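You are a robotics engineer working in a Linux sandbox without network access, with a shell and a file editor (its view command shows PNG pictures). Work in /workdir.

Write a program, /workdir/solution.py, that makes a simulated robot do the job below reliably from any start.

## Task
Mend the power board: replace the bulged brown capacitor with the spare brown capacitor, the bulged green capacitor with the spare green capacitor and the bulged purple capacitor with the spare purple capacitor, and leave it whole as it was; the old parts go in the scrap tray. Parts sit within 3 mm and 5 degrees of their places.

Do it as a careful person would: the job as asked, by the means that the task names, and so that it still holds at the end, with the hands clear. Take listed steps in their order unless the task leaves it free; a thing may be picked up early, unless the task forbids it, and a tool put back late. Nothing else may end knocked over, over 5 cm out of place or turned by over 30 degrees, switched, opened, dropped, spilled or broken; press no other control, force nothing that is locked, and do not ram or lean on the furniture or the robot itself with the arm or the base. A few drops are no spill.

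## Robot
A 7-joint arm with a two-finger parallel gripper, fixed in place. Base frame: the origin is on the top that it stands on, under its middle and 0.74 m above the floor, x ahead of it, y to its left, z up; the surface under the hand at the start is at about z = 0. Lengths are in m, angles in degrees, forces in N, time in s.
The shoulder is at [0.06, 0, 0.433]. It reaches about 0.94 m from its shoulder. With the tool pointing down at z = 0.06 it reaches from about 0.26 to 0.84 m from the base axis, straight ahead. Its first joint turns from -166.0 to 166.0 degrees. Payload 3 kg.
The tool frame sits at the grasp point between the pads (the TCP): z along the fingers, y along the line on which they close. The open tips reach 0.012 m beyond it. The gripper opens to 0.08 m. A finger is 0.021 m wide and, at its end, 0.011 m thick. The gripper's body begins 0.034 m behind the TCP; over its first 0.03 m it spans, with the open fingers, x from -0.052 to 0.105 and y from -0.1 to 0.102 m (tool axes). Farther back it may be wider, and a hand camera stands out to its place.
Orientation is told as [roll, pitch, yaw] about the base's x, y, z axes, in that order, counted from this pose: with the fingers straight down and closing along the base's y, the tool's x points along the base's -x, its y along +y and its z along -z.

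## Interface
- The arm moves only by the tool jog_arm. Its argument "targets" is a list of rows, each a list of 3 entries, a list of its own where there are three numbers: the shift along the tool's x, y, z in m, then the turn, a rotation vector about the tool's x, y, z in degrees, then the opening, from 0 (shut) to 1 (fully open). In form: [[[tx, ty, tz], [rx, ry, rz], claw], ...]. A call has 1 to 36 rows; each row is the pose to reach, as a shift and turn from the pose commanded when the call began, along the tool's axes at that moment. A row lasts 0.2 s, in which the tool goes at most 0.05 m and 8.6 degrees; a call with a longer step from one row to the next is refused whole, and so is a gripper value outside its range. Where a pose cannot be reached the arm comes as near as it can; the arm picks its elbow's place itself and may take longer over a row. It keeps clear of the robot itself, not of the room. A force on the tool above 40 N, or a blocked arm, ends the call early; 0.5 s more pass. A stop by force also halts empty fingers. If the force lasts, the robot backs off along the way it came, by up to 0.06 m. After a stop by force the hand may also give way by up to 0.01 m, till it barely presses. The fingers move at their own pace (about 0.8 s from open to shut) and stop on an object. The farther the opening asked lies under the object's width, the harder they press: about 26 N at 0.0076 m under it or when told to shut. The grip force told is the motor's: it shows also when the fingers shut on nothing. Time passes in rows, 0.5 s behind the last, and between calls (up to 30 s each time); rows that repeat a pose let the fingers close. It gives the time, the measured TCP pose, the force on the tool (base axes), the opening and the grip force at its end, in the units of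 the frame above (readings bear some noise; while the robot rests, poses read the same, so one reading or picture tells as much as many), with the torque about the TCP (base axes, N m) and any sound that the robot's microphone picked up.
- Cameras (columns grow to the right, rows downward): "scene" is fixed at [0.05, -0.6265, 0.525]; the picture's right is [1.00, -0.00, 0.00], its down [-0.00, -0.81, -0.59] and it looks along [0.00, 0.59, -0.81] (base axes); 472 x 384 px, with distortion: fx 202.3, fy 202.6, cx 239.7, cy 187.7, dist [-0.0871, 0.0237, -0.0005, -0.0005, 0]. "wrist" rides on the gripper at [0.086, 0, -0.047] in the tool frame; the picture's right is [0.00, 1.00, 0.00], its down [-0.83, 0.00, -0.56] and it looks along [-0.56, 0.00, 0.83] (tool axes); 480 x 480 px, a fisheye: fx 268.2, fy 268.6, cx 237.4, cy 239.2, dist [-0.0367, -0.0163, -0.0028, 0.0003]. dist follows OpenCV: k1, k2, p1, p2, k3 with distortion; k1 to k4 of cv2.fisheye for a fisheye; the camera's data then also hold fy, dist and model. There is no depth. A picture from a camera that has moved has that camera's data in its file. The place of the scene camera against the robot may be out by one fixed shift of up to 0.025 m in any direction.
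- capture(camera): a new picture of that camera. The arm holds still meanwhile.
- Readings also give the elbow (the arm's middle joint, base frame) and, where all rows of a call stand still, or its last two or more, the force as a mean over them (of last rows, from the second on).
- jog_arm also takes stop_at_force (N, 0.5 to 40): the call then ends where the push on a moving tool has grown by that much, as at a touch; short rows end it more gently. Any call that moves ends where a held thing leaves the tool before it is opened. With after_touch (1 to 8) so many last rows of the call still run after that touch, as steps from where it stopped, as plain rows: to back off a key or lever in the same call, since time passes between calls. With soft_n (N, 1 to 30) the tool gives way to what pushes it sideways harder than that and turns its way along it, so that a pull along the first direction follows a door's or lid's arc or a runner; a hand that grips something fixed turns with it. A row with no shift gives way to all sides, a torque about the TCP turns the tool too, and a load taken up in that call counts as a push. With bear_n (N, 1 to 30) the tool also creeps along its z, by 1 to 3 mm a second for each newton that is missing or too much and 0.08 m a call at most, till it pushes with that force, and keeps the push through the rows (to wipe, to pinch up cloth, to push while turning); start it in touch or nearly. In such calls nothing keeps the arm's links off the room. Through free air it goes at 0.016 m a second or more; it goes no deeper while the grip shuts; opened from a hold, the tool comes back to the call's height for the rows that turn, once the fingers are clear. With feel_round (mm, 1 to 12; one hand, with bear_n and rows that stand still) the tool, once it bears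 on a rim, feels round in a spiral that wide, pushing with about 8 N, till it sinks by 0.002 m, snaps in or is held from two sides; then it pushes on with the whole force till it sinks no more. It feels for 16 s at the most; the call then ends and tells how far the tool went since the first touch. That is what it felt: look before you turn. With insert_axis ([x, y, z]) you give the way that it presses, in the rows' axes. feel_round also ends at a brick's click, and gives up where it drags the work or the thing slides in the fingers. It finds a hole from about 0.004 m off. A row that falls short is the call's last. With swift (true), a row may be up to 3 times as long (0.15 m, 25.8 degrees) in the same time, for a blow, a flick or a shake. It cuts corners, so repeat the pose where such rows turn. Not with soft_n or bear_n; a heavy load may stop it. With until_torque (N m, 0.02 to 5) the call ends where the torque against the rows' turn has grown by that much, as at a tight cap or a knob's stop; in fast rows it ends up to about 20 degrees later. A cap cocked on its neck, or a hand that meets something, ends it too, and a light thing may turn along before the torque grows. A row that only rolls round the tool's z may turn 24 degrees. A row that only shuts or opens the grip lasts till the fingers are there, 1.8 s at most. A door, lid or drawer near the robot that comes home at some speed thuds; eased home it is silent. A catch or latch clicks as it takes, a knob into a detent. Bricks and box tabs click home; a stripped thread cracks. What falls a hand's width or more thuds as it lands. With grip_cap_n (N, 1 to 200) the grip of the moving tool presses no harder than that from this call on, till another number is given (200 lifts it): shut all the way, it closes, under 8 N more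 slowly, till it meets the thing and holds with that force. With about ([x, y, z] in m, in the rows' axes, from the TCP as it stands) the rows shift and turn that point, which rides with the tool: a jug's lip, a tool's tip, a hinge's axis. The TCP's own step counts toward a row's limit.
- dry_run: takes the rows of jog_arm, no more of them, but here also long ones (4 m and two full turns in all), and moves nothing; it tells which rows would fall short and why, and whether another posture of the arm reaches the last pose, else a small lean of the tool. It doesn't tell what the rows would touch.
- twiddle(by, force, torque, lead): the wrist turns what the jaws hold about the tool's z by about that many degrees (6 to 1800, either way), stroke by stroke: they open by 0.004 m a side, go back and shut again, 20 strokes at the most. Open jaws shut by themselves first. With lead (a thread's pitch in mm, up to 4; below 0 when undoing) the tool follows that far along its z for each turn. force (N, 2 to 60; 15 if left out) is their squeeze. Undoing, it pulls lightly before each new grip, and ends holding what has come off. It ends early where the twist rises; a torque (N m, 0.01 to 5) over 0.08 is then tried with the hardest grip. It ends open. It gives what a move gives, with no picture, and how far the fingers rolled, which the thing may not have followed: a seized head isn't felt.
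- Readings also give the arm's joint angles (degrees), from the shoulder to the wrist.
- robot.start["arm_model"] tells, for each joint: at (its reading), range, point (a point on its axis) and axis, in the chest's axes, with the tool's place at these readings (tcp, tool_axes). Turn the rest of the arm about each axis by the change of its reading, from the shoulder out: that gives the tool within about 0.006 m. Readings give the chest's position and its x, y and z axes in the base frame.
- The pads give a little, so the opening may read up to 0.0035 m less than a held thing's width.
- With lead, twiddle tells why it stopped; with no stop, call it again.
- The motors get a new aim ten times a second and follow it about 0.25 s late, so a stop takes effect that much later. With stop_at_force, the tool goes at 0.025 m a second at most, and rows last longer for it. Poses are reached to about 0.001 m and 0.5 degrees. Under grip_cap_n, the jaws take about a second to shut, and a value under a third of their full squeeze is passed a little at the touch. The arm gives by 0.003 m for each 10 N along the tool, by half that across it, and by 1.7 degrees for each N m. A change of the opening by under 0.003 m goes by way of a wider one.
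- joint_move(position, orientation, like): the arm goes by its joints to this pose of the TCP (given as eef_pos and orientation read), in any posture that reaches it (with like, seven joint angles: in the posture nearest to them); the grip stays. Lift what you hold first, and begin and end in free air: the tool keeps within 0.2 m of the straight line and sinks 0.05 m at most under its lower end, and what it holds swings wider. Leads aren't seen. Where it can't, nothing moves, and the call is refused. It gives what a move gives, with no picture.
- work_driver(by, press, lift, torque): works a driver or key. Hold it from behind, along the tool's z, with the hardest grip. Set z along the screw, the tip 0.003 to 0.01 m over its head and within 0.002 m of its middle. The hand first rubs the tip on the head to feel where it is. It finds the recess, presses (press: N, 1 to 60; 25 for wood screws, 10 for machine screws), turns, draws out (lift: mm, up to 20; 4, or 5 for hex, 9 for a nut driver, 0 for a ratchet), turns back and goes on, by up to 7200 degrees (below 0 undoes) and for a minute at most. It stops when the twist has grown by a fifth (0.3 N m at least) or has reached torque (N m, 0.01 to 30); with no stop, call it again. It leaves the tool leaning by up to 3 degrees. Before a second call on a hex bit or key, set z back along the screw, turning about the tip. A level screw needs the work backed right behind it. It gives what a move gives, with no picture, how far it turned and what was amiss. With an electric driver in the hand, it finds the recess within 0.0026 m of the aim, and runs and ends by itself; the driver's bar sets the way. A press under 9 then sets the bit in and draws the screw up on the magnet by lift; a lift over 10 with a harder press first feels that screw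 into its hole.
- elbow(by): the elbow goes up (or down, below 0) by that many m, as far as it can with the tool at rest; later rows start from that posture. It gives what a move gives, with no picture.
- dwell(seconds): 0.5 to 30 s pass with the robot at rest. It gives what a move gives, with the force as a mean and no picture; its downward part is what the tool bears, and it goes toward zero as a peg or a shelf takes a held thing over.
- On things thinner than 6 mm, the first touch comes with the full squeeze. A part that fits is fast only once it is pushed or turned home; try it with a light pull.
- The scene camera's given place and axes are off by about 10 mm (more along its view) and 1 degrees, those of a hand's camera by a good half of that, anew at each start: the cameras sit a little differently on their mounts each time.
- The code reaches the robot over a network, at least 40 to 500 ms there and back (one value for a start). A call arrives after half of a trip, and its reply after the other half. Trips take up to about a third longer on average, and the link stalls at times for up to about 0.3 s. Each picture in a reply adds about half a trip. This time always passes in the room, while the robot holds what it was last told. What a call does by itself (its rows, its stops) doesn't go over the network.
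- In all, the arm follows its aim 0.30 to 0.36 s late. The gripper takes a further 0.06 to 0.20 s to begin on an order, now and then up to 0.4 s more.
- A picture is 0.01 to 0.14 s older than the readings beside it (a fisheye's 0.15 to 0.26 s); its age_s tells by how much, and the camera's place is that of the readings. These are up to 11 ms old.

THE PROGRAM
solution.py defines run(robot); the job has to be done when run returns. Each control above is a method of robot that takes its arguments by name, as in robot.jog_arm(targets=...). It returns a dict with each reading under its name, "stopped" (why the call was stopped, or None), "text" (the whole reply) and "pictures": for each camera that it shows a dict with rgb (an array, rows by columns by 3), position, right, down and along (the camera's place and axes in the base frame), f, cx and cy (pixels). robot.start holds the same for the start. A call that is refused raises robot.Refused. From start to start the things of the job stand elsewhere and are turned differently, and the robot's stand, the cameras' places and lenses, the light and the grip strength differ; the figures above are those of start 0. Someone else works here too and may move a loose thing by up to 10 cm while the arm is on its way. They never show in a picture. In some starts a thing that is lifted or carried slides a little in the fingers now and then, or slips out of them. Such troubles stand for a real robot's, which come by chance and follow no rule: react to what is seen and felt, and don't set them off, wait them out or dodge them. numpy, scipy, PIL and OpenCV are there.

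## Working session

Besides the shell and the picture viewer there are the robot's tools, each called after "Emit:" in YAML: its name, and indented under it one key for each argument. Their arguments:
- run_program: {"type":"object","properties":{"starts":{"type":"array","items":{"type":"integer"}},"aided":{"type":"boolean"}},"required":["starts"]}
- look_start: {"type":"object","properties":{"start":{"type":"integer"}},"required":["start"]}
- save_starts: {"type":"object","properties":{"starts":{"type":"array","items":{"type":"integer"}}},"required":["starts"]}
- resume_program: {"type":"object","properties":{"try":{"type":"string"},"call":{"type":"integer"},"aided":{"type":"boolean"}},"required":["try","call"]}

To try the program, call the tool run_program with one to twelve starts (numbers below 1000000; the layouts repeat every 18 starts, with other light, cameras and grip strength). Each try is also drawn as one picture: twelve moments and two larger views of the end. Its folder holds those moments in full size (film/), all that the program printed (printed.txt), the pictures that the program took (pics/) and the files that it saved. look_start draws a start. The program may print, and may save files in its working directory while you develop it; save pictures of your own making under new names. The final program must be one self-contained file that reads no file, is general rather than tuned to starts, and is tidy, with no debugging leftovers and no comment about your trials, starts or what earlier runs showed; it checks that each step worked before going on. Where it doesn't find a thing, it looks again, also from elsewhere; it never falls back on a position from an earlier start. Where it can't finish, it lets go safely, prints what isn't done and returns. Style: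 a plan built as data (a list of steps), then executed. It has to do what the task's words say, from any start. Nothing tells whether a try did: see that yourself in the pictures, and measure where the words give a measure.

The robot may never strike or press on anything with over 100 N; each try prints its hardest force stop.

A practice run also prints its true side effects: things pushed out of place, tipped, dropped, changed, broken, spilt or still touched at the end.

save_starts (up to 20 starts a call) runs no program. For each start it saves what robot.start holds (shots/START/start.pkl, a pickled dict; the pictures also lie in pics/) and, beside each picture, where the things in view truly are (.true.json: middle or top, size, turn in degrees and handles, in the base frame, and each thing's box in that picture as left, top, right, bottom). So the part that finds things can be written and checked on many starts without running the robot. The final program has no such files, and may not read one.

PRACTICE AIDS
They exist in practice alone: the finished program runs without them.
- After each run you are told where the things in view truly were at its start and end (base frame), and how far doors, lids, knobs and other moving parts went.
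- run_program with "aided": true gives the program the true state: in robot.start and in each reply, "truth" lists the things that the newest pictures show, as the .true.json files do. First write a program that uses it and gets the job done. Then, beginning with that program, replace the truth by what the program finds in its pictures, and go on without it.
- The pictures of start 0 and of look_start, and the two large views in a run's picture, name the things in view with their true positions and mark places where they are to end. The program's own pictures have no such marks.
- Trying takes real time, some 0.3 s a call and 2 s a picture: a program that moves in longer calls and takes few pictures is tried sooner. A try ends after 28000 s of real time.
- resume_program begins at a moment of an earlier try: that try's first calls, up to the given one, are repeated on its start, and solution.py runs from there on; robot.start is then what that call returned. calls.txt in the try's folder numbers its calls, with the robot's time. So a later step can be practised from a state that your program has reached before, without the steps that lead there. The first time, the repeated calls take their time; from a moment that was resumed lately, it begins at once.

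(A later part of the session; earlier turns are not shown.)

```bash
cd /workdir/dev; cat s9_job.py
```

```text
# --------------------------------------------------------------------------- the work

GRIP_DEPTH = 0.003
PICK_HEIGHT = FINGER_TIP + 0.0025
LEVEL_FINGER_HEIGHT = 0.0113
EDGE_MARGIN = 0.012
HOVER = 0.045
LEVER_TILTS = (33, 30, 27)
FOAM_HOLES = (0.0, -0.04, 0.04)
TRIALS = {  # after a miss: the shift along the tool's x and y (mm) and the twist with which to try again
    BOARD: ((0, 0, 0), (0, 0, 0), (0, 0, 4), (0, 0, -4)),
    FOAM: ((0, 0, 0), (-1.2, 0, 0), (1.2, 0, 0), (0, 0, 0), (-0.7, 1.1, 0), (-0.7, -1.1, 0), (0.7, 1.1, 0),
           (0.7, -1.1, 0), (-2.4, 0, 0), (2.4, 0, 0), (0, 0, 0)),
}


def lifted(pose, rise):
    return pose[0] + rise * UP, pose[1]


def down_to(pose, rise=HOVER):
    """The way straight down to a pose."""
    return [lifted(pose, rise), pose]


def openings_for(kind):
    """Openings with which to come down over a capacitor, the roomiest first."""
    return [2 * (kind.radius + clearance) for clearance in (0.004, 0.0025, 0.0015)]


class Job:
    """The steps of the plan.  Each does what is still missing, so it may be repeated after a setback."""

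    def __init__(self, robot):
        self.robot, self.bench = robot, Bench()
        self.arm = Arm(robot, self.bench)
        self.eyes = Eyes(robot, self.arm, self.bench)
        self.socket = {}     # for each kind, the socket to be mended
        self.held = None     # the name (role, kind) of what is in the fingers
        self.grip = None     # how it stands there, if it is held by its top
        self.across = None   # how it lies there (tool frame), if it is held by its side
        self.missing = {}    # where capacitors that have to be found again were last
        self.caution = 0     # grows with repeated setbacks: more room is asked for, and other grasps are tried
        self.dead_ends = []  # grips with which the arm did not get to the socket
        self.scrapped, self.seated = set(), set()

    # ---- getting to know the table

    def look_over_table(self):
        arm, bench = self.arm, self.bench
        arm.jaws = FULL_OPENING
        arm.jog(at_height(arm.position, max(arm.position[2], bench.ceiling + 0.08)))
        if bench.table is None:
            scene = self.robot.capture(camera="scene")["pictures"]["scene"]
            bench.table = find_table([Picture(scene["rgb"], Camera(scene))]) or find_table([self.eyes.picture()])
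            if bench.table is None:
                raise Setback("the table's edge is not to be seen")
            arm.jog(at_height(bench.from_edge(0.52, 0.18), arm.position[2]))
        pictures = []
        for shift in (0.0, 0.08, -0.08):
            pictures += self.eyes.survey(shift)
            if pictures and self.eyes.find_large_things(pictures):
                bench.ceiling = None
                return
        raise Setback("the board, the trays and the leaflet are not all to be seen")

    def calibrate_camera(self):
        """Find how the camera sits on the hand from the board's rim, seen from several sides."""
        bench, camera = self.bench, self.eyes.camera
        mount, pictures = (camera.offset, camera.axes), self.eyes.board_views()
        if len(pictures) < 3:
            raise Setback("the board cannot be seen from enough sides")
        board, agree = fit_rim(pictures, BOARD, bench.slabs[BOARD], (36, 24, 14, 7, 3, 3), calibrate=True)
        if agree.sum(1).min() < 60:
            camera.offset, camera.axes = mount
            self.eyes.find_again(BOARD)
            raise Setback("the views of the board do not agree")
        self.eyes.find_large_things(self.eyes.overview)
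        bench.slabs[BOARD] = board
        self.eyes.orient_board(pictures)
        for kind in KINDS:
            rust = [top_tint(pictures, kind, bench.socket(kind, index) + kind.length * UP)[0] for index in (0, 1)]
            if not abs(rust[0] - rust[1]) > 0.12:
                raise Setback(f"it is not clear which {kind.colour} capacitor is bulged")
            self.socket[kind] = int(np.argmax(rust))

    def find_spare(self, kind):
        self.locate((SPARE, kind))

    def locate(self, name):
        return self.bench.loose.get(name) or self.eyes.find_loose(name, self.missing.get(name))

    def mislay(self, name, point, what):
        self.bench.loose.pop(name, None)
        self.missing[name] = point
        return Setback(f"the {name[0]} {name[1].colour} capacitor {what}")

    def require_in_place(self, slab, picture):
        if not self.eyes.track(slab, picture):
            self.arm.jog(self.arm.position + 0.03 * UP)
            self.eyes.find_again(slab)
            raise Setback(f"the {slab.shade} has moved")

    # ---- holding

    def fingers_full(self, kind):
        return self.arm.jaws == 0 and abs(self.arm.opening - 2 * kind.radius + 0.001) < 0.003

    def close_on(self, name):
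        self.arm.set_jaws(0.0)
        if not self.fingers_full(name[1]):
            self.arm.rest()
        if not self.fingers_full(name[1]):
            self.arm.set_jaws(max(self.arm.opening, 2 * name[1].radius) + 0.005)
            return False
        self.held = name
        self.bench.loose.pop(name, None)
        self.arm.load = spheres([0.0], [0.0], [0.006], name[1].radius)
        return True

    def grasp_at(self, pose, name):
        """Come down to the pose and close the fingers; tell whether they hold the capacitor."""
        self.lower(pose)
        return self.arm.position[2] < pose[0][2] + 0.003 and self.close_on(name)

    def hold_upright(self, grip):
        self.grip, kind = grip, grip.kind
        depths = np.linspace(kind.radius, kind.length + LEG - kind.radius, 3)[:, None]
        self.arm.load = np.column_stack([grip.points(-depths * UP), np.full(3, kind.radius)])

    def forget_load(self):
        self.held = self.grip = self.across = None
        self.arm.load = NO_LOAD

    def let_go(self, clearance):
        self.arm.set_jaws(2 * self.held[1].radius + 2 * clearance)
        self.forget_load()

    def lower(self, pose, force=4.0, step=0.005):
        """Move gently to a pose; tell whether nothing was in the way."""
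        return self.arm.jog(*pose, step=step, stop_at_force=force)

    def lift(self, rise=HOVER, step=0.015):
        self.arm.jog(*lifted(self.arm.aim, rise), step=step)

    def recover(self):
        """After a setback: take note of a lost load, and get the hand up out of what stands about."""
        if self.held and not len(self.arm.load):
            print(self.mislay(self.held, self.arm.position, "has slipped out of the fingers"))
            self.forget_load()
        self.arm.rest()
        if self.arm.position[2] < 0.1:
            self.arm.jog(at_height(self.arm.position, min(self.arm.position[2] + HOVER, 0.1)), step=0.01)

    # ---- picking up

    def side_grasps(self, can):
        """Tool poses, with penalties, that take a lying capacitor from above."""
        height = max(self.bench.floor_under(can.centre) + PICK_HEIGHT, can.centre[2] + 0.005)
        for heading in heading_of(can.axis) + np.array([0, 180]):
            for lean in (0, -7, 7, -14, 14):
                for along in (0.0, -0.004, 0.004, -0.008, 0.008):
                    position = at_height(can.centre + can.axis * along, height + 0.0002 * abs(lean))
                    yield abs(lean) / 4 + abs(along) * 150, (position, hand_axes(heading) @ turn("x", lean))

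    def top_grasps(self, can):
        """Tool poses, with penalties, that take a standing capacitor so that it can go into its socket."""
        foot, stripe = can.top - can.kind.length * UP, 0 if can.stripe is None else heading_of(can.stripe)
        for roll in range(0, 360, 15):
            grip = Grip(can.kind, np.array([0.0, 0.0, -GRIP_DEPTH]), roll=roll)
            penalty = 0.0 if can.stripe is None else self.socket_cost(grip)
            if np.isfinite(penalty):
                yield penalty, grip.tool_pose(foot, stripe)

    def lever_grasps(self, can, along):
        """For a wedged capacitor: penalties, grasps that close along the rim, and the poses that lever it out."""
        foot = at_height(can.centre, FOAM.top)
        for heading in heading_of(along) + np.array([90, 270, 80, 100, 260, 280]):
            pose = can.top - GRIP_DEPTH * UP, hand_axes(heading)
            grip = Grip(can.kind, -GRIP_DEPTH * UP, roll=0 if can.stripe is None else heading_of(can.stripe @ pose[1]))
            penalty = abs(wrap(heading - heading_of(along) - 90, 180)) / 10 + min(self.socket_cost(grip), 3.0)
            for towards in (pose[1][:, 1], -pose[1][:, 1]):
                if self.bench.slabs[FOAM].distance_in_plan(foot + towards * 0.024) < 0.011:
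                    for tilt in LEVER_TILTS:
                        pivot, tilting = foot + towards * can.kind.radius, turn_by(np.cross(UP, towards) * tilt)
                        levered = pivot + tilting @ (pose[0] - pivot), tilting @ pose[1]
                        yield penalty + max(LEVER_TILTS) - tilt + self.arm.random.uniform(0, 1), pose, levered

    def drags(self, name):
        """Penalties and first and last poses with which the shut fingers roll and slide a capacitor into the open."""
        bench, can = self.bench, self.bench.loose[name]
        side, outline, floor = side_of(can.axis), rim_of(can.block())[0], bench.floor_under(can.centre)
        least = min(bench.room_in_plan(outline, floor, name), 0.002) - 0.0005
        for slide, roll in lattice([0, -0.02, 0.02, -0.05, 0.05], np.linspace(-0.012, 0.012, 7)).reshape(-1, 2):
            shift = can.axis * slide + side * roll
            before, after = (bench.room_in_plan(place, floor, name, True) for place in (can.centre, can.centre + shift))
            swept = outline + shift * np.linspace(0.25, 1, 4)[:, None, None]
            if (after > before + 0.002 and bench.floor_under(can.centre + shift) == floor
                    and bench.room_in_plan(swept, floor, name) > least):
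                for along, offset in lattice([-0.006, 0.0, 0.006], np.linspace(-0.006, 0.006, 5)).reshape(-1, 2):
                    first = can.centre + can.axis * along + side * offset + (can.kind.radius + FINGER_TIP) * UP
                    for axes in map(hand_axes, range(0, 360, 15) if abs(offset + roll) < 0.0105 else ()):
                        penalty = max(0.03 - after, 0) * 1000 + abs(slide) * 50 + self.arm.random.uniform(0, 1)
                        yield penalty, (first, axes), (first + shift + side * roll, axes)

    def hover_over(self, grasps, openings, target, ignoring):
        """Of (penalty, pose, further poses), take the best that leaves room and go above it; return its poses."""
        grasps = sorted(((penalty + self.arm.random.uniform(0, 2 * self.caution), poses) for penalty, *poses in grasps),
                        key=lambda grasp: grasp[0])
        for opening in openings:
            rooms = (min(self.bench.finger_room(pose, opening, ignoring) for pose in poses[:1 if opening else 2])
                     for _, poses in grasps)
            ways = list(islice(((penalty + max(0.006 - room, 0) * 500, down_to(poses[0]) + poses[1:])
                                for (penalty, poses), room in zip(grasps, rooms) if room > 0.001), 100))
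            ways = sorted(((penalty + self.eyes.blindness(target, way[0]), way) for penalty, way in ways),
                          key=lambda way: way[0])
            for first in range(0, len(ways), 12):
                self.arm.set_jaws(opening)
                try:
                    return ways[first + self.arm.reach(ways[first:first + 12])][1][1:]
                except NoWay:
                    continue
        raise NoWay("the hand has no room at the capacitor")

    def make_room(self, name):
        """Drag a lying capacitor away from what keeps the fingers from grasping it; return it as it then lies."""
        arm, opening = self.arm, openings_for(name[1])[1] + 0.005 * self.caution
        for _ in range(5):
            can = self.locate(name)
            roomy = (pose for _, pose in self.side_grasps(can) if self.bench.finger_room(pose, opening, name) > 0.001)
            if can.standing or any(arm.options(down_to(pose), opening) for pose in roomy):
                break
            try:
                first, last = self.hover_over(self.drags(name), [0.0], can.centre, name)
            except NoWay:
                break
            self.require_still_there(name)
            arm.jog(*lifted(first, 0.02))
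            self.lower(lifted(first, -0.004), force=2.0, step=0.003)
            if abs(arm.position[2] - first[0][2]) < 0.003:
                arm.jog(arm.aim[0] + last[0] - first[0], step=0.002, bear_n=3, stop_at_force=10.0)
            self.lift()
            self.mislay(name, can.centre + last[0] - first[0], "has been dragged")
        return self.locate(name)

    def require_still_there(self, name):
        place, can = self.bench.loose[name].centre, self.eyes.confirm(name)
        if not can:
            raise self.mislay(name, place, "is no longer where it was")
        return can

    def see_stripe(self, name):
        place, can = self.bench.loose[name].centre, self.eyes.find_stripe(name)
        if not can:
            raise self.mislay(name, place, "does not show from its sides")
        return can

    def pick_up(self, name):
        arm, can = self.arm, self.make_room(name)
        if can.standing and can.stripe is None and name[0] == SPARE:
            can = self.see_stripe(name)
        rim = self.bench.rim_under(can)
        grasps = (self.lever_grasps(can, rim) if rim is not None
                  else self.top_grasps(can) if can.standing else self.side_grasps(can))
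        try:
            poses = self.hover_over(grasps, openings_for(can.kind), can.centre, name)
        except NoWay:
            raise self.mislay(name, can.centre, "cannot be got at") from None
        seen = self.require_still_there(name)
        twist = turn("z", wrap(heading_of(seen.axis) - heading_of(can.axis)))
        pose, *levered = [(seen.centre + twist @ (position - can.centre), twist @ axes) for position, axes in poses]
        arm.jog(*lifted(pose, HOVER - 0.015))
        if not self.grasp_at(pose, name):
            raise self.mislay(name, can.centre, "could not be grasped")
        inside = (seen.centre - arm.position) @ arm.axes * [1, 0, 1]
        if seen.standing:
            roll = 0.0 if seen.stripe is None else heading_of(seen.stripe @ arm.axes)
            self.hold_upright(Grip(can.kind, inside - can.kind.length / 2 * UP, roll=roll))
        else:
            self.across = Can(can.kind, inside, seen.axis @ arm.axes)
        if levered:
            self.lever_out(*levered)
        else:
            self.lift(step=0.008)

    def lever_out(self, tilted):
        """Tilt the held capacitor till its legs are free, and see that the foam has stayed behind."""
        arm, name, upright = self.arm, self.held, self.arm.aim
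        arm.jog(*tilted, step=0.0015)
        self.lift(0.022, step=0.002)
        if not self.eyes.track(FOAM, self.eyes.picture()):
< truncated lines 292-314 >
... 0.01 * UP, socket)[0][1]
        self.require_in_place(BOARD, self.eyes.picture())
        pose = at_height(bench.socket(*socket), top[2]), axes
        arm.jog(*lifted(pose, 0.03))
        if self.grasp_at(pose, name):
            self.hold_upright(Grip(kind, (top[2] - BOARD.top - kind.length) * UP))
            arm.jog(*lifted(pose, 0.015), step=0.003)
            bench.emptied.add(socket)
        arm.jog(*lifted(pose, HOVER + 0.005), step=0.015)
        if self.holes_at(BOARD, kind.sockets[socket[1]], kind, self.eyes.picture()) is None:
            raise Setback(f"the socket of the bulged {kind.colour} capacitor does not look empty")
        bench.emptied.add(socket)
        if not self.held:
            raise self.mislay(name, top, "has fallen out of its socket")

    def holes_at(self, slab, place, kind, picture):
        """The middle of the open pair of holes at a place of a slab; None if they don't show."""
        self.eyes.track(slab, picture)
        block = self.bench.slabs[slab]
        middle, darkness = find_holes(picture, block.world(np.array([*place, 0.0])), block.heading, kind.pitch)
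        return middle if darkness > (0.35 if slab is BOARD else 0.15) else None

    def scrap_old(self, kind):
        if kind in self.scrapped:
            return
        arm, bench, name = self.arm, self.bench, (OLD, kind)

        def spot():
            tray = bench.slabs[TRAY]
            places = tray.world(lattice(np.linspace(-0.035, 0.035, 5), [-0.012, 0.0, 0.012], [0.0]).reshape(-1, 3))
            room = np.min([-tray.distance_in_plan(places) - 0.012]
                          + [can.block().distance_in_plan(places) for can in bench.loose.values()], axis=0)
            return at_height(places[room.argmax()], TRAY_FLOOR + 0.001 + below)

        below = kind.length + LEG - GRIP_DEPTH - 0.002 if self.grip else PICK_HEIGHT
        arm.reach([(0.0, down_to((spot(), hand_axes(heading)), 0.06)) for heading in ALL_ROUND])
        self.require_in_place(TRAY, self.eyes.picture())
        pose = spot(), arm.axes
        arm.jog(*lifted(pose, 0.035))
        self.lower(lifted(pose, -0.002), force=3.0)
        self.let_go(0.006)
        self.lift(0.07)
        self.missing[name] = pose[0]
        if bench.slabs[TRAY].distance_in_plan(self.locate(name).centre) > -0.005:
            raise Setback(f"the bulged {kind.colour} capacitor is not in the scrap tray")
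        self.scrapped.add(kind)

    # ---- the spare capacitor

    def take_spare(self, kind):
        if self.held is None and kind not in self.seated:
            self.pick_up((SPARE, kind))

    def level_grasp(self, top, heading):
        """The level tool pose that takes a capacitor, lying at the table's edge, by its top."""
        return at_height(top + level(heading) * GRIP_DEPTH, LEVEL_FINGER_HEIGHT + 0.001), hand_axes(heading, 90)

    def edge_places(self, kind):
        """Free places, with penalties, for the top of a capacitor at the front edge where the level hand reaches."""
        bench, places = self.bench, []
        for along in np.arange(0.2, 0.66, 0.03):
            top = bench.from_edge(along, EDGE_MARGIN)
            needed = Block(top + level(bench.inward) * 0.02, bench.inward, (0.025, kind.radius + 0.025), 0.005)
            room = min(block.distance(rim_of(needed)[0]).min() for block in bench.things())
            options = room > 0.004 and self.arm.options(down_to(self.level_grasp(top, bench.inward)), 0.03, 0.002)
            if options:
                places.append((options[0][0] + max(0.04 - room, 0) * 60, top))
        return sorted(places, key=lambda place: place[0])[:4]

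    def lay_at_edge(self):
        """Lay the capacitor that is held by its side at the front edge, with its top outward."""
        arm, bench, name, across = self.arm, self.bench, self.held, self.across
        kind, outward = across.kind, -level(bench.inward)
        axes = hand_axes(bench.inward + 180 * (across.axis[0] > 0))

        def pose(top):
            centre = at_height(top - outward * kind.length / 2, kind.radius)
            return centre - axes @ across.centre, axes

        places = self.edge_places(kind)
        top = places[arm.reach([(penalty, down_to(pose(top))) for penalty, top in places])][1]
        top = top + self.eyes.track_edge(top + outward * EDGE_MARGIN)
        arm.jog(*lifted(pose(top), 0.02))
        self.lower(lifted(pose(top), -0.0005), force=3.0, step=0.004)
        self.let_go(0.004)
        self.lift()
        bench.loose[name] = Can(kind, at_height(top - outward * kind.length / 2, kind.radius), outward)

    def take_by_top(self, name):
        """Grasp the capacitor at the edge with the hand level, so that it points along the fingers."""
        arm, bench, kind = self.arm, self.bench, name[1]

        def pose(can):
            return self.level_grasp(can.top, bench.inward + np.clip(wrap(heading_of(-can.axis) - bench.inward), -5, 5))

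        can = self.see_stripe(name)
        arm.set_jaws(2 * kind.radius + 0.012)
        arm.reach([(0.0, down_to(pose(can), 0.035))], margin=0.002)
        goal = pose(self.require_still_there(name))
        arm.jog(*lifted(goal, 0.02))
        touched = not self.lower(lifted(goal, -0.005), force=3.0, step=0.003) and arm.stopped
        arm.rest()
        table = arm.position[2] - LEVEL_FINGER_HEIGHT if touched else 0.0
        if table > 0.004:
            raise self.mislay(name, can.centre, "is in the way of the fingers")
        arm.jog(goal[0] + table * UP, goal[1])
        if not self.close_on(name):
            raise self.mislay(name, can.centre, "could not be grasped by its top")
        top = (at_height(goal[0] - goal[1][:, 2] * GRIP_DEPTH, table + kind.radius) - arm.position) @ arm.axes
        self.hold_upright(Grip(kind, top * [1, 0, 1], roll=heading_of(can.stripe @ arm.axes)))
        self.lift(0.04)

    def stand_spare_up(self, kind):
        """Get the spare into the fingers by its top, and see how it sits there."""
        if kind in self.seated or (self.grip and self.grip.measured):
            return
        if self.across:
            self.lay_at_edge()
            self.take_by_top((SPARE, kind))
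        self.measure_grip(self.eyes.picture())

    def measure_grip(self, picture):
        grip, contrast = locate_grip(picture, self.grip)
        grip, match = find_roll(picture, grip)
        if contrast < 0.2 or match < 0.3:
            self.put_down()
            raise Setback(f"the sound top of the spare {grip.kind.colour} capacitor does not show in the fingers")
        self.hold_upright(replace(grip, measured=True))

    def socket_cost(self, grip):
        """How awkward it is to seat a capacitor with this grip; infinite if it can't be done."""
        bench, socket = self.bench, (grip.kind, self.socket[grip.kind])
        pose = grip.tool_pose(bench.socket(*socket), bench.slabs[BOARD].heading + 180)
        opening = 2 * grip.kind.radius + 0.004
        room = bench.finger_room(pose, opening, socket)
        tried = any(other.kind == grip.kind and abs(wrap(other.roll - grip.roll)) < 10 for other in self.dead_ends)
        options = room > 0.001 and abs(grip.lean) < 20 and not tried and self.arm.options(down_to(pose), opening)
        return options[0][0] + max(0.005 - room, 0) * 500 if options and self.arm.can_hold(pose) else np.inf

    def turn_spare_for_socket(self, kind):
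        """If the hand has no room at the socket with this grip, stand the spare in the foam and grasp it anew."""
        if kind in self.seated or np.isfinite(self.socket_cost(self.grip)):
            return
        self.stand_in_foam()
        self.pick_up((SPARE, kind))
        self.measure_grip(self.eyes.picture())

    def stand_in_foam(self):
        bench, name, kind = self.bench, self.held, self.held[1]
        pictures = self.eyes.look(bench.slabs[FOAM].world(np.zeros(3)), 0.2, 15)
        if not pictures:
            raise Setback("the foam cannot be seen")
        self.require_in_place(FOAM, pictures[0])
        foam = bench.slabs[FOAM]

        def fits(x):
            darkness = {pitch: find_holes(pictures[0], foam.world(np.array([x, 0, 0])), foam.heading, pitch)[1]
                        for pitch in {other.pitch for other in KINDS}}
            return darkness[kind.pitch] > 1.12 * max(value for pitch, value in darkness.items() if pitch != kind.pitch)

        foot, stripe = self.plug(FOAM, [(x, 0.0) for x in FOAM_HOLES if fits(x)], (0, 180))
        self.let_go(0.004)
        self.lift()
        bench.loose[name] = Can(kind, foot + kind.length / 2 * UP, UP, level(stripe))

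    def plug(self, slab, places, stripes):
        """Push the legs into one of a slab's pairs of holes; return where, and the stripe's heading."""
        arm, bench, kind = self.arm, self.bench, self.grip.kind
        block = bench.slabs[slab]
        choices = [(place, stripe) for place in places for stripe in stripes]
        poses = [self.grip.tool_pose(block.world(np.array([*place, 0.0])), block.heading + stripe)
                 for place, stripe in choices]
        crowding = [max(0.006 - bench.finger_room(pose, arm.opening + 0.008, None), 0) * 500 for pose in poses]
        place, stripe = choices[arm.reach([(penalty, down_to(pose)) for penalty, pose in zip(crowding, poses)])]
        picture = self.eyes.picture()
        self.require_in_place(slab, picture)
        self.measure_grip(picture)
        foot = bench.slabs[slab].world(np.array([*place, 0.0]))
        for *shift, twist in TRIALS[slab]:
            self.lower(self.grip.tool_pose(foot + 0.022 * UP, bench.slabs[slab].heading + stripe), force=6.0)
            picture = self.eyes.picture()
            self.measure_grip(picture)
            foot = self.holes_at(slab, place, kind, picture)
            if foot is None:
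                raise Setback(f"the holes for the {kind.colour} capacitor do not show")
            heading = bench.slabs[slab].heading + stripe
            if self.push_in(self.grip.tool_pose(foot + arm.axes[:, :2] @ shift / 1000, heading + twist), slab):
                return foot, heading
            self.lift(0.012, step=0.004)
        self.lift()
        self.put_down()
        raise Setback(f"the legs of the spare {kind.colour} capacitor do not go in")

    def push_in(self, pose, slab):
        """Bring the tool down to the pose; tell whether the legs went in, which in the board ends with a snap."""
        arm = self.arm
        self.lower(lifted(pose, LEG + 0.003))
        self.lower(lifted(pose, -0.002), force=3.0, step=0.003)
        if slab is FOAM:
            return arm.position[2] < pose[0][2] + 0.002
        if "snap" not in arm.heard:
            arm.bear_down(10, feel_round=3)
        return "snap" in arm.heard

    def seat_spare(self, kind):
        if kind in self.seated:
            return
        bench, name, socket = self.bench, self.held, (kind, self.socket[kind])
        try:
            self.plug(BOARD, [kind.sockets[socket[1]]], (180,))
        except NoWay:
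            self.dead_ends += [self.grip] * (self.grip is not None)
            raise
        self.let_go(0.0025)
        self.lift(step=0.008)
        if not self.sits_well(kind, self.eyes.picture()):
            raise self.mislay(name, bench.socket(*socket), "does not sit in its socket")
        can, minus = Can(kind, bench.socket(*socket) + kind.length / 2 * UP, UP), bench.slabs[BOARD].heading + 180
        bench.loose[name] = replace(can, stripe=-level(minus))
        if not self.eyes.stripe_points(can, minus):
            raise Setback(f"the spare {kind.colour} capacitor sits the wrong way round")
        del bench.loose[name]
        bench.emptied.discard(socket)
        self.seated.add(kind)

    def sits_well(self, kind, picture):
        self.eyes.track(BOARD, picture)
        top = self.bench.socket(kind, self.socket[kind]) + kind.length * UP
        offset, contrast = lid_at(picture, kind, top)
        return offset < 0.0035 and contrast > 0.3 and top_tint([picture], kind, top)[0] < 0.12

    # ---- ending

    def put_down(self):
        """Lay what is in the fingers on the table by the front edge."""
        if self.held is None:
            return
        if self.across:
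            return self.lay_at_edge()
        arm, name = self.arm, self.held
        ways = [(penalty, down_to(self.level_grasp(top, self.bench.inward)))
                for penalty, top in self.edge_places(name[1])]
        pose = ways[arm.reach(ways, margin=0.002)][1][-1]
        self.lower(lifted(pose, -0.002), force=3.0)
        self.let_go(0.005)
        self.lift()
        self.missing[name] = pose[0] + pose[1][:, 2] * 0.015

    def check_board(self):
        pictures = self.eyes.board_views(((0.22, 34, 270), (0.22, 25, 90), (0.25, 34, 180)))
        if not pictures:
            raise Setback("the board cannot be seen")
        self.require_in_place(BOARD, pictures[-1])
        for kind in KINDS:
            if not any(self.sits_well(kind, picture) for picture in pictures):
                raise Setback(f"the new {kind.colour} capacitor does not look seated")

    def withdraw(self):
        self.arm.jog(at_height(self.arm.position, max(self.arm.position[2], 0.15)))


# --------------------------------------------------------------------------- the plan

TRIES = 8


def stages_for(kind):
    return [
        (f"put the bulged {kind.colour} capacitor in the scrap tray", [Job.take_out_old, Job.scrap_old], (kind,)),
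        (f"seat the spare {kind.colour} capacitor",
         [Job.take_spare, Job.stand_spare_up, Job.turn_spare_for_socket, Job.seat_spare], (kind,)),
    ]


PLAN = [  # what a stage is for, its steps and their arguments; after a setback a stage begins again
    ("find the board, the trays and the leaflet", [Job.look_over_table], ()),
    ("measure the board and find the bulged capacitors", [Job.calibrate_camera], ()),
    *((f"find the spare {kind.colour} capacitor", [Job.find_spare], (kind,)) for kind in KINDS),
    *(stage for kind in KINDS for stage in stages_for(kind)),
    ("check the mended board", [Job.check_board, Job.withdraw], ()),
]


def carry_out(job, steps, arguments):
    """Do a stage's steps, again after each setback; tell whether they came off."""
    for setbacks in range(TRIES):
        job.caution = int(np.clip(setbacks - 1, 0, 3))
        try:
            if setbacks:
                job.recover()
            for step in steps:
                step(job, *arguments)
            return True
        except Lost as setback:
            print(setback)
            return False
        except (Setback, job.robot.Refused) as setback:
            print(setback)
    return False


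def run(robot):
    job = Job(robot)
    for index, (purpose, steps, arguments) in enumerate(PLAN):
        if not carry_out(job, steps, arguments):
            carry_out(job, [Job.recover, Job.put_down, Job.withdraw], ())
            print("Not done:", "; ".join(stage[0] for stage in PLAN[index:]))
            return
        print("Done:", purpose)
```

```bash
cd /workdir/dev; sed -n 285,320p s9_job.py; cat s6_hand.py; cat evp.py t.py
```

```text
    def lever_out(self, tilted):
        """Tilt the held capacitor till its legs are free, and see that the foam has stayed behind."""
        arm, name, upright = self.arm, self.held, self.arm.aim
        arm.jog(*tilted, step=0.0015)
        self.lift(0.022, step=0.002)
        if not self.eyes.track(FOAM, self.eyes.picture()):
            arm.jog(*tilted, step=0.003)
            arm.jog(*upright, step=0.002)
            self.let_go(0.004)
            self.lift()
            self.eyes.find_again(FOAM)
            raise self.mislay(name, upright[0], "does not come out of the foam")
        arm.jog(*lifted(upright, HOVER), step=0.008)

    # ---- the old capacitor

    def take_out_old(self, kind):
        arm, bench, name, socket = self.arm, self.bench, (OLD, kind), (kind, self.socket[kind])
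        if self.held == name or kind in self.scrapped:
            return
        if socket in bench.emptied:
            if bench.slabs[TRAY].distance_in_plan(self.locate(name).centre) < -0.008:
                self.scrapped.add(kind)
            else:
                self.pick_up(name)
            return
        top = bench.socket(*socket) + (kind.length - GRIP_DEPTH - 0.002) * UP
        grasps = [(0.0, (top, hand_axes(bench.slabs[BOARD].heading + heading))) for heading in range(0, 360, 15)]
        axes = self.hover_over(grasps, openings_for(kind), top + 0.01 * UP, socket)[0][1]
        self.require_in_place(BOARD, self.eyes.picture())
        pose = at_height(bench.socket(*socket), top[2]), axes
        arm.jog(*lifted(pose, 0.03))
        if self.grasp_at(pose, name):
            self.hold_upright(Grip(kind, (top[2] - BOARD.top - kind.length) * UP))
            arm.jog(*lifted(pose, 0.015), step=0.003)
# --------------------------------------------------------------------------- tops, stripes and holes

@dataclass
class Grip:
    """How a capacitor stands in the fingers, in the tool frame: the middle of its top, its lean about the line
    on which they close, and the bearing of its stripe."""
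    kind: Kind
    top: np.ndarray
    lean: float = 0.0
    roll: float = 0.0
    measured: bool = False

    @property
    def axes(self):
        """Its own axes: x towards the stripe, z from the legs to the top."""
        return turn("y", self.lean) @ turn("z", self.roll) @ np.diag([1.0, -1.0, -1.0])

    def points(self, local):
        return self.top + local @ self.axes.T

    def tool_pose(self, foot, stripe):
        """The tool's pose that stands the body on `foot` with the stripe towards that heading."""
        axes = turn("z", stripe) @ self.axes.T
        return foot + self.kind.length * UP - axes @ self.top, axes


def step_across(picture, image, pixels):
    """How an image's values fall from a pixel inside a curve, which runs round its middle, to one outside."""
    normals = unit(np.gradient(pixels, axis=0)[:, ::-1] * [1, -1])
    normals *= np.sign((normals * (pixels - pixels.mean(0))).sum())
    return picture.read(image, pixels - normals) - picture.read(image, pixels + normals)


def lid_contrast(picture, pixels):
    """How clearly a metal top ends at this closed curve, from 0 to about 1."""
    whiteness = picture.whiteness
    inside = picture.read(whiteness, (pixels + pixels.mean(0)) / 2).mean()
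    return np.sqrt(np.maximum(step_across(picture, whiteness, pixels), 0) / (inside + 25)).mean()


def foot_contrast(picture, pixels):
    """How clearly the colour changes across this arc, from 0 to about 1."""
    change = np.linalg.norm(step_across(picture, np.sqrt(picture.smooth + 5), pixels), axis=1)
    return np.sqrt(change / 5).mean()


def best_of(score, grid, step):
    """The values that score best: the best of a grid, then polished."""
    start = np.array(max(grid, key=score), float)
    simplex = start + step * np.eye(len(start) + 1, len(start))
    return minimize(lambda values: -score(values), start, method="Nelder-Mead",
                    options=dict(initial_simplex=simplex, xatol=0.02, fatol=1e-4)).x


def cross_match(picture, grip, shift=0.0):
    """How well the dark lines on a held top agree with a cross at 45 degrees to the stripe (-1 to 1)."""
    radius = grip.kind.radius * LID
    middle, *arms = picture.pixels_on_tool(grip.points(np.vstack([np.zeros(3), circle(np.array([45, 135])) * radius])))
    arms = np.array(arms) - middle
    corner = np.round(middle).astype(int) - 25
    pixels = picture.grid[corner[1]:corner[1] + 51, corner[0]:corner[0] + 51].reshape(-1, 2)
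    weights = np.clip((0.8 - np.linalg.norm((pixels - middle) @ np.linalg.inv(arms), axis=1)) / 0.15, 0, 1)
    pixels, weights = pixels[weights > 0], weights[weights > 0]
    gaps = (pixels - middle - shift) @ unit(arms[:, ::-1] * [1, -1]).T
    lines = np.exp(-gaps ** 2 / 1.6).max(1)
    x, y = ((pixels - middle) / 20).T
    shading = np.column_stack([x * 0 + 1, x, y, x * x, x * y, y * y]) * weights[:, None]
    both = np.column_stack([lines, -picture.rgb[pixels[:, 1], pixels[:, 0]].sum(1)]) * weights[:, None]
    both -= shading @ np.linalg.lstsq(shading, both, rcond=None)[0]
    return float(unit(both[:, 0]) @ unit(both[:, 1]))


def locate_grip(picture, expected):
    """The place and lean of a held capacitor from its top and the rim of its foot, and how clear the top's rim is.

    One camera tells no depth, so the top is taken to have slid along the fingers only."""
    kind = expected.kind
    lid = circle(np.arange(30, 331, 10)) * kind.radius * LID
    foot = circle(np.arange(-55, 56, 5)) * (kind.radius - FOOT_ROUNDING) - kind.length * UP

    def moved(values):
        return replace(expected, top=expected.top + np.array([0, *values[:2]]) / 1000, lean=expected.lean + values[3],
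                       roll=expected.roll + 3 * values[4])

    def clarity(values):
        return lid_contrast(picture, picture.pixels_on_tool(moved(values).points(lid * (1 + values[2] / 20))))

    def top_score(values):
        return (clarity(values) + 0.6 * cross_match(picture, moved(values))
                - 0.012 * np.sqrt(1 + (np.array(values[:4]) / [1.0, 2.0, 1.0, 2.0]) ** 2).sum())

    def whole_score(values):
        arc = picture.pixels_on_tool(replace(moved(values), roll=0.0).points(foot))
        return top_score(values) + 0.5 * foot_contrast(picture, arc)

    slides_and_rolls = lattice([0], np.arange(-10, 14, 0.5), [0], [0], np.arange(-12, 13, 4)).reshape(-1, 5)
    first = best_of(top_score, slides_and_rolls, 0.7)
    values = best_of(whole_score, [[*first[:3], lean, first[4]] for lean in np.arange(-25, 25.1, 1)], 0.7)
    return replace(moved(values), roll=expected.roll), clarity(values)


def find_roll(picture, grip):
    """The grip with its stripe's bearing made exact by the cross on the top, and how well the cross shows."""
    def score(values):
        return cross_match(picture, replace(grip, roll=grip.roll + values[0]), np.array(values[1:]) / 5)

    values = best_of(score, lattice(np.arange(-42, 43, 6), [0], [-5, 0, 5]).reshape(-1, 3), 2.0)
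    return replace(grip, roll=grip.roll + values[0]), score(values)


def lid_at(picture, kind, top):
    """For a capacitor that should stand with its top here: how far off the top shows and how clearly."""
    rim = circle(np.arange(0, 360, 10)) * kind.radius * LID

    def score(shift):
        return lid_contrast(picture, picture.pixels(top + np.append(shift, 0) / 1000 + rim))

    shift = best_of(score, lattice(*[np.arange(-6, 6.1, 1)] * 2).reshape(-1, 2), 0.5)
    return np.linalg.norm(shift) / 1000, score(shift)


def top_tint(pictures, kind, top):
    """The tint of a capacitor's top: grey on a sound one, rust red on a bulged one."""
    disc = top + circle(np.arange(0, 360, 30)) * np.array([0.15, 0.3, 0.45])[:, None, None] * kind.radius
    tints = [picture.sample(picture.tint, disc).mean((0, 1)) for picture in pictures if picture.shows(disc).all()]
    return np.median(tints, axis=0) if tints else np.full(2, np.nan)


def find_holes(picture, middle, heading, pitch):
    """The middle of a pair of holes near where it should be, and how dark they are (0 to about 1)."""
    red = np.log(picture.smooth[..., 0] + 10)
    darkness = cv2.GaussianBlur(cv2.morphologyEx(red, cv2.MORPH_BLACKHAT, np.ones((13, 13))), (0, 0), 1.2)
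    places = middle + lattice(*[np.arange(-25, 26) * 1e-4] * 2, [0.0]).reshape(-1, 3)
    holes = places + level(heading) * pitch / 2 * np.array([-1, 1])[:, None, None]
    scores = np.sqrt(picture.sample(darkness, holes).prod(0)) * picture.shows(holes).all(0)
    return places[scores.argmax()], scores.max()


from data import *
from multiprocessing import Pool
import sys
KK=dict(brown=BROWN,green=GREEN,purple=PURPLE)
def centre(picture,kind,top):
    rim = circle(np.arange(0, 360, 10)) * kind.radius * LID
    def score(shift): return lid_contrast(picture, picture.pixels(top + np.append(shift, 0) / 1000 + rim))
    return top+np.append(best_of(score, lattice(*[np.arange(-6, 6.1, 1)] * 2).reshape(-1, 2), 0.5),0)/1000
def one(run):
    G=shots(run); L=G.log; out=[]; step=None; pend=[]
    for i,(n,k,o) in enumerate(L):
        if n!='note': continue
        if k['tag']=='enter': step=k['name']
        if k.get('name')=='lid_at' and k['value'][0]<0.0035 and k['value'][1]>0.3: pend.append((i,k,step))
        if k['tag']=='print' and pend:
            h=k['bench']['slabs']['board']['heading']+180
            for j,kk,st in pend:
                p=G[kk['args'][0][1]]; kind=KK[kk['args'][1]]; top=centre(p,kind,kk['args'][2])
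                rings=np.array([0.3,0.5,0.85,0.9,0.95,1.0]); pts=top+circle(h+np.arange(0,360,5))*rings[:,None,None]*kind.radius
                x,y=p.pixels(top).astype(int)
                out.append((run,j,kind.colour,st,p.sample(p.smooth,pts),np.pad(u8(p.rgb),((40,40),(40,40),(0,0)))[y:y+80,x:x+80],p.pixels(top+level(h)*kind.radius)-[x,y]))
            pend=[]
    return out
if __name__=='__main__':
    runs=sorted(os.path.basename(os.path.dirname(f))+'/' for a in sys.argv[1:] for f in glob.glob(f'../runs/{a}_start*/log.pkl'))
    R=sum(Pool(2).map(one,runs),[]); pickle.dump(R,open('../v/evp.pkl','wb')); print(len(R))
import pickle,numpy as np,cv2
np.set_printoptions(precision=2,suppress=True,linewidth=170)
R=pickle.load(open('../v/evp.pkl','rb'))
def arc(w,a,half): return np.roll(w,-(a//5)+half//5)[:2*half//5+1].mean()
def measure(r,rings,half,mode):
    w=r[4].min(-1); lid=w[:2].mean(); ring=w[rings].mean(0)
    if mode=='plain': return (arc(ring,0,half)-arc(ring,180,half))/(lid+10)
    if mode=='log': return np.log((arc(ring,0,half)+10)/(arc(ring,180,half)+10))
    c=lambda a:arc(ring,a,half)-(arc(ring,a+55,10)+arc(ring,a-55,10))/2
    return (c(0)-c(180))/(lid+10)
for mode in('plain','log','flank'):
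  for rings in([2,3],[3],[2,3,4],[3,4]):
    print(mode,rings,end=' ')
    for st in('push_in','check_board'):
        for c in('brown','green','purple'):
            v=np.sort([measure(r,rings,20,mode) for r in R if r[2]==c and r[3]==st]); print(np.array([v[0],v[len(v)//20],np.median(v)]),end=' ')
    print()
S=sorted([r for r in R if r[3]=='push_in'],key=lambda r:measure(r,[2,3,4],20,'plain'))[:12]; ims=[]
for r in S:
    im=cv2.resize(r[5],(240,240),interpolation=cv2.INTER_CUBIC); cv2.circle(im,tuple(((r[6]+40.5)*3).astype(int)),3,(255,0,0),1); cv2.putText(im,f'{r[0]} {measure(r,[2,3,4],20,"plain"):.2f}',(2,14),0,0.45,(255,255,255),1); ims.append(im)
cv2.imwrite('../v/b.png',np.vstack([np.hstack(ims[i:i+6]) for i in range(0,12,6)])[...,::-1])
```

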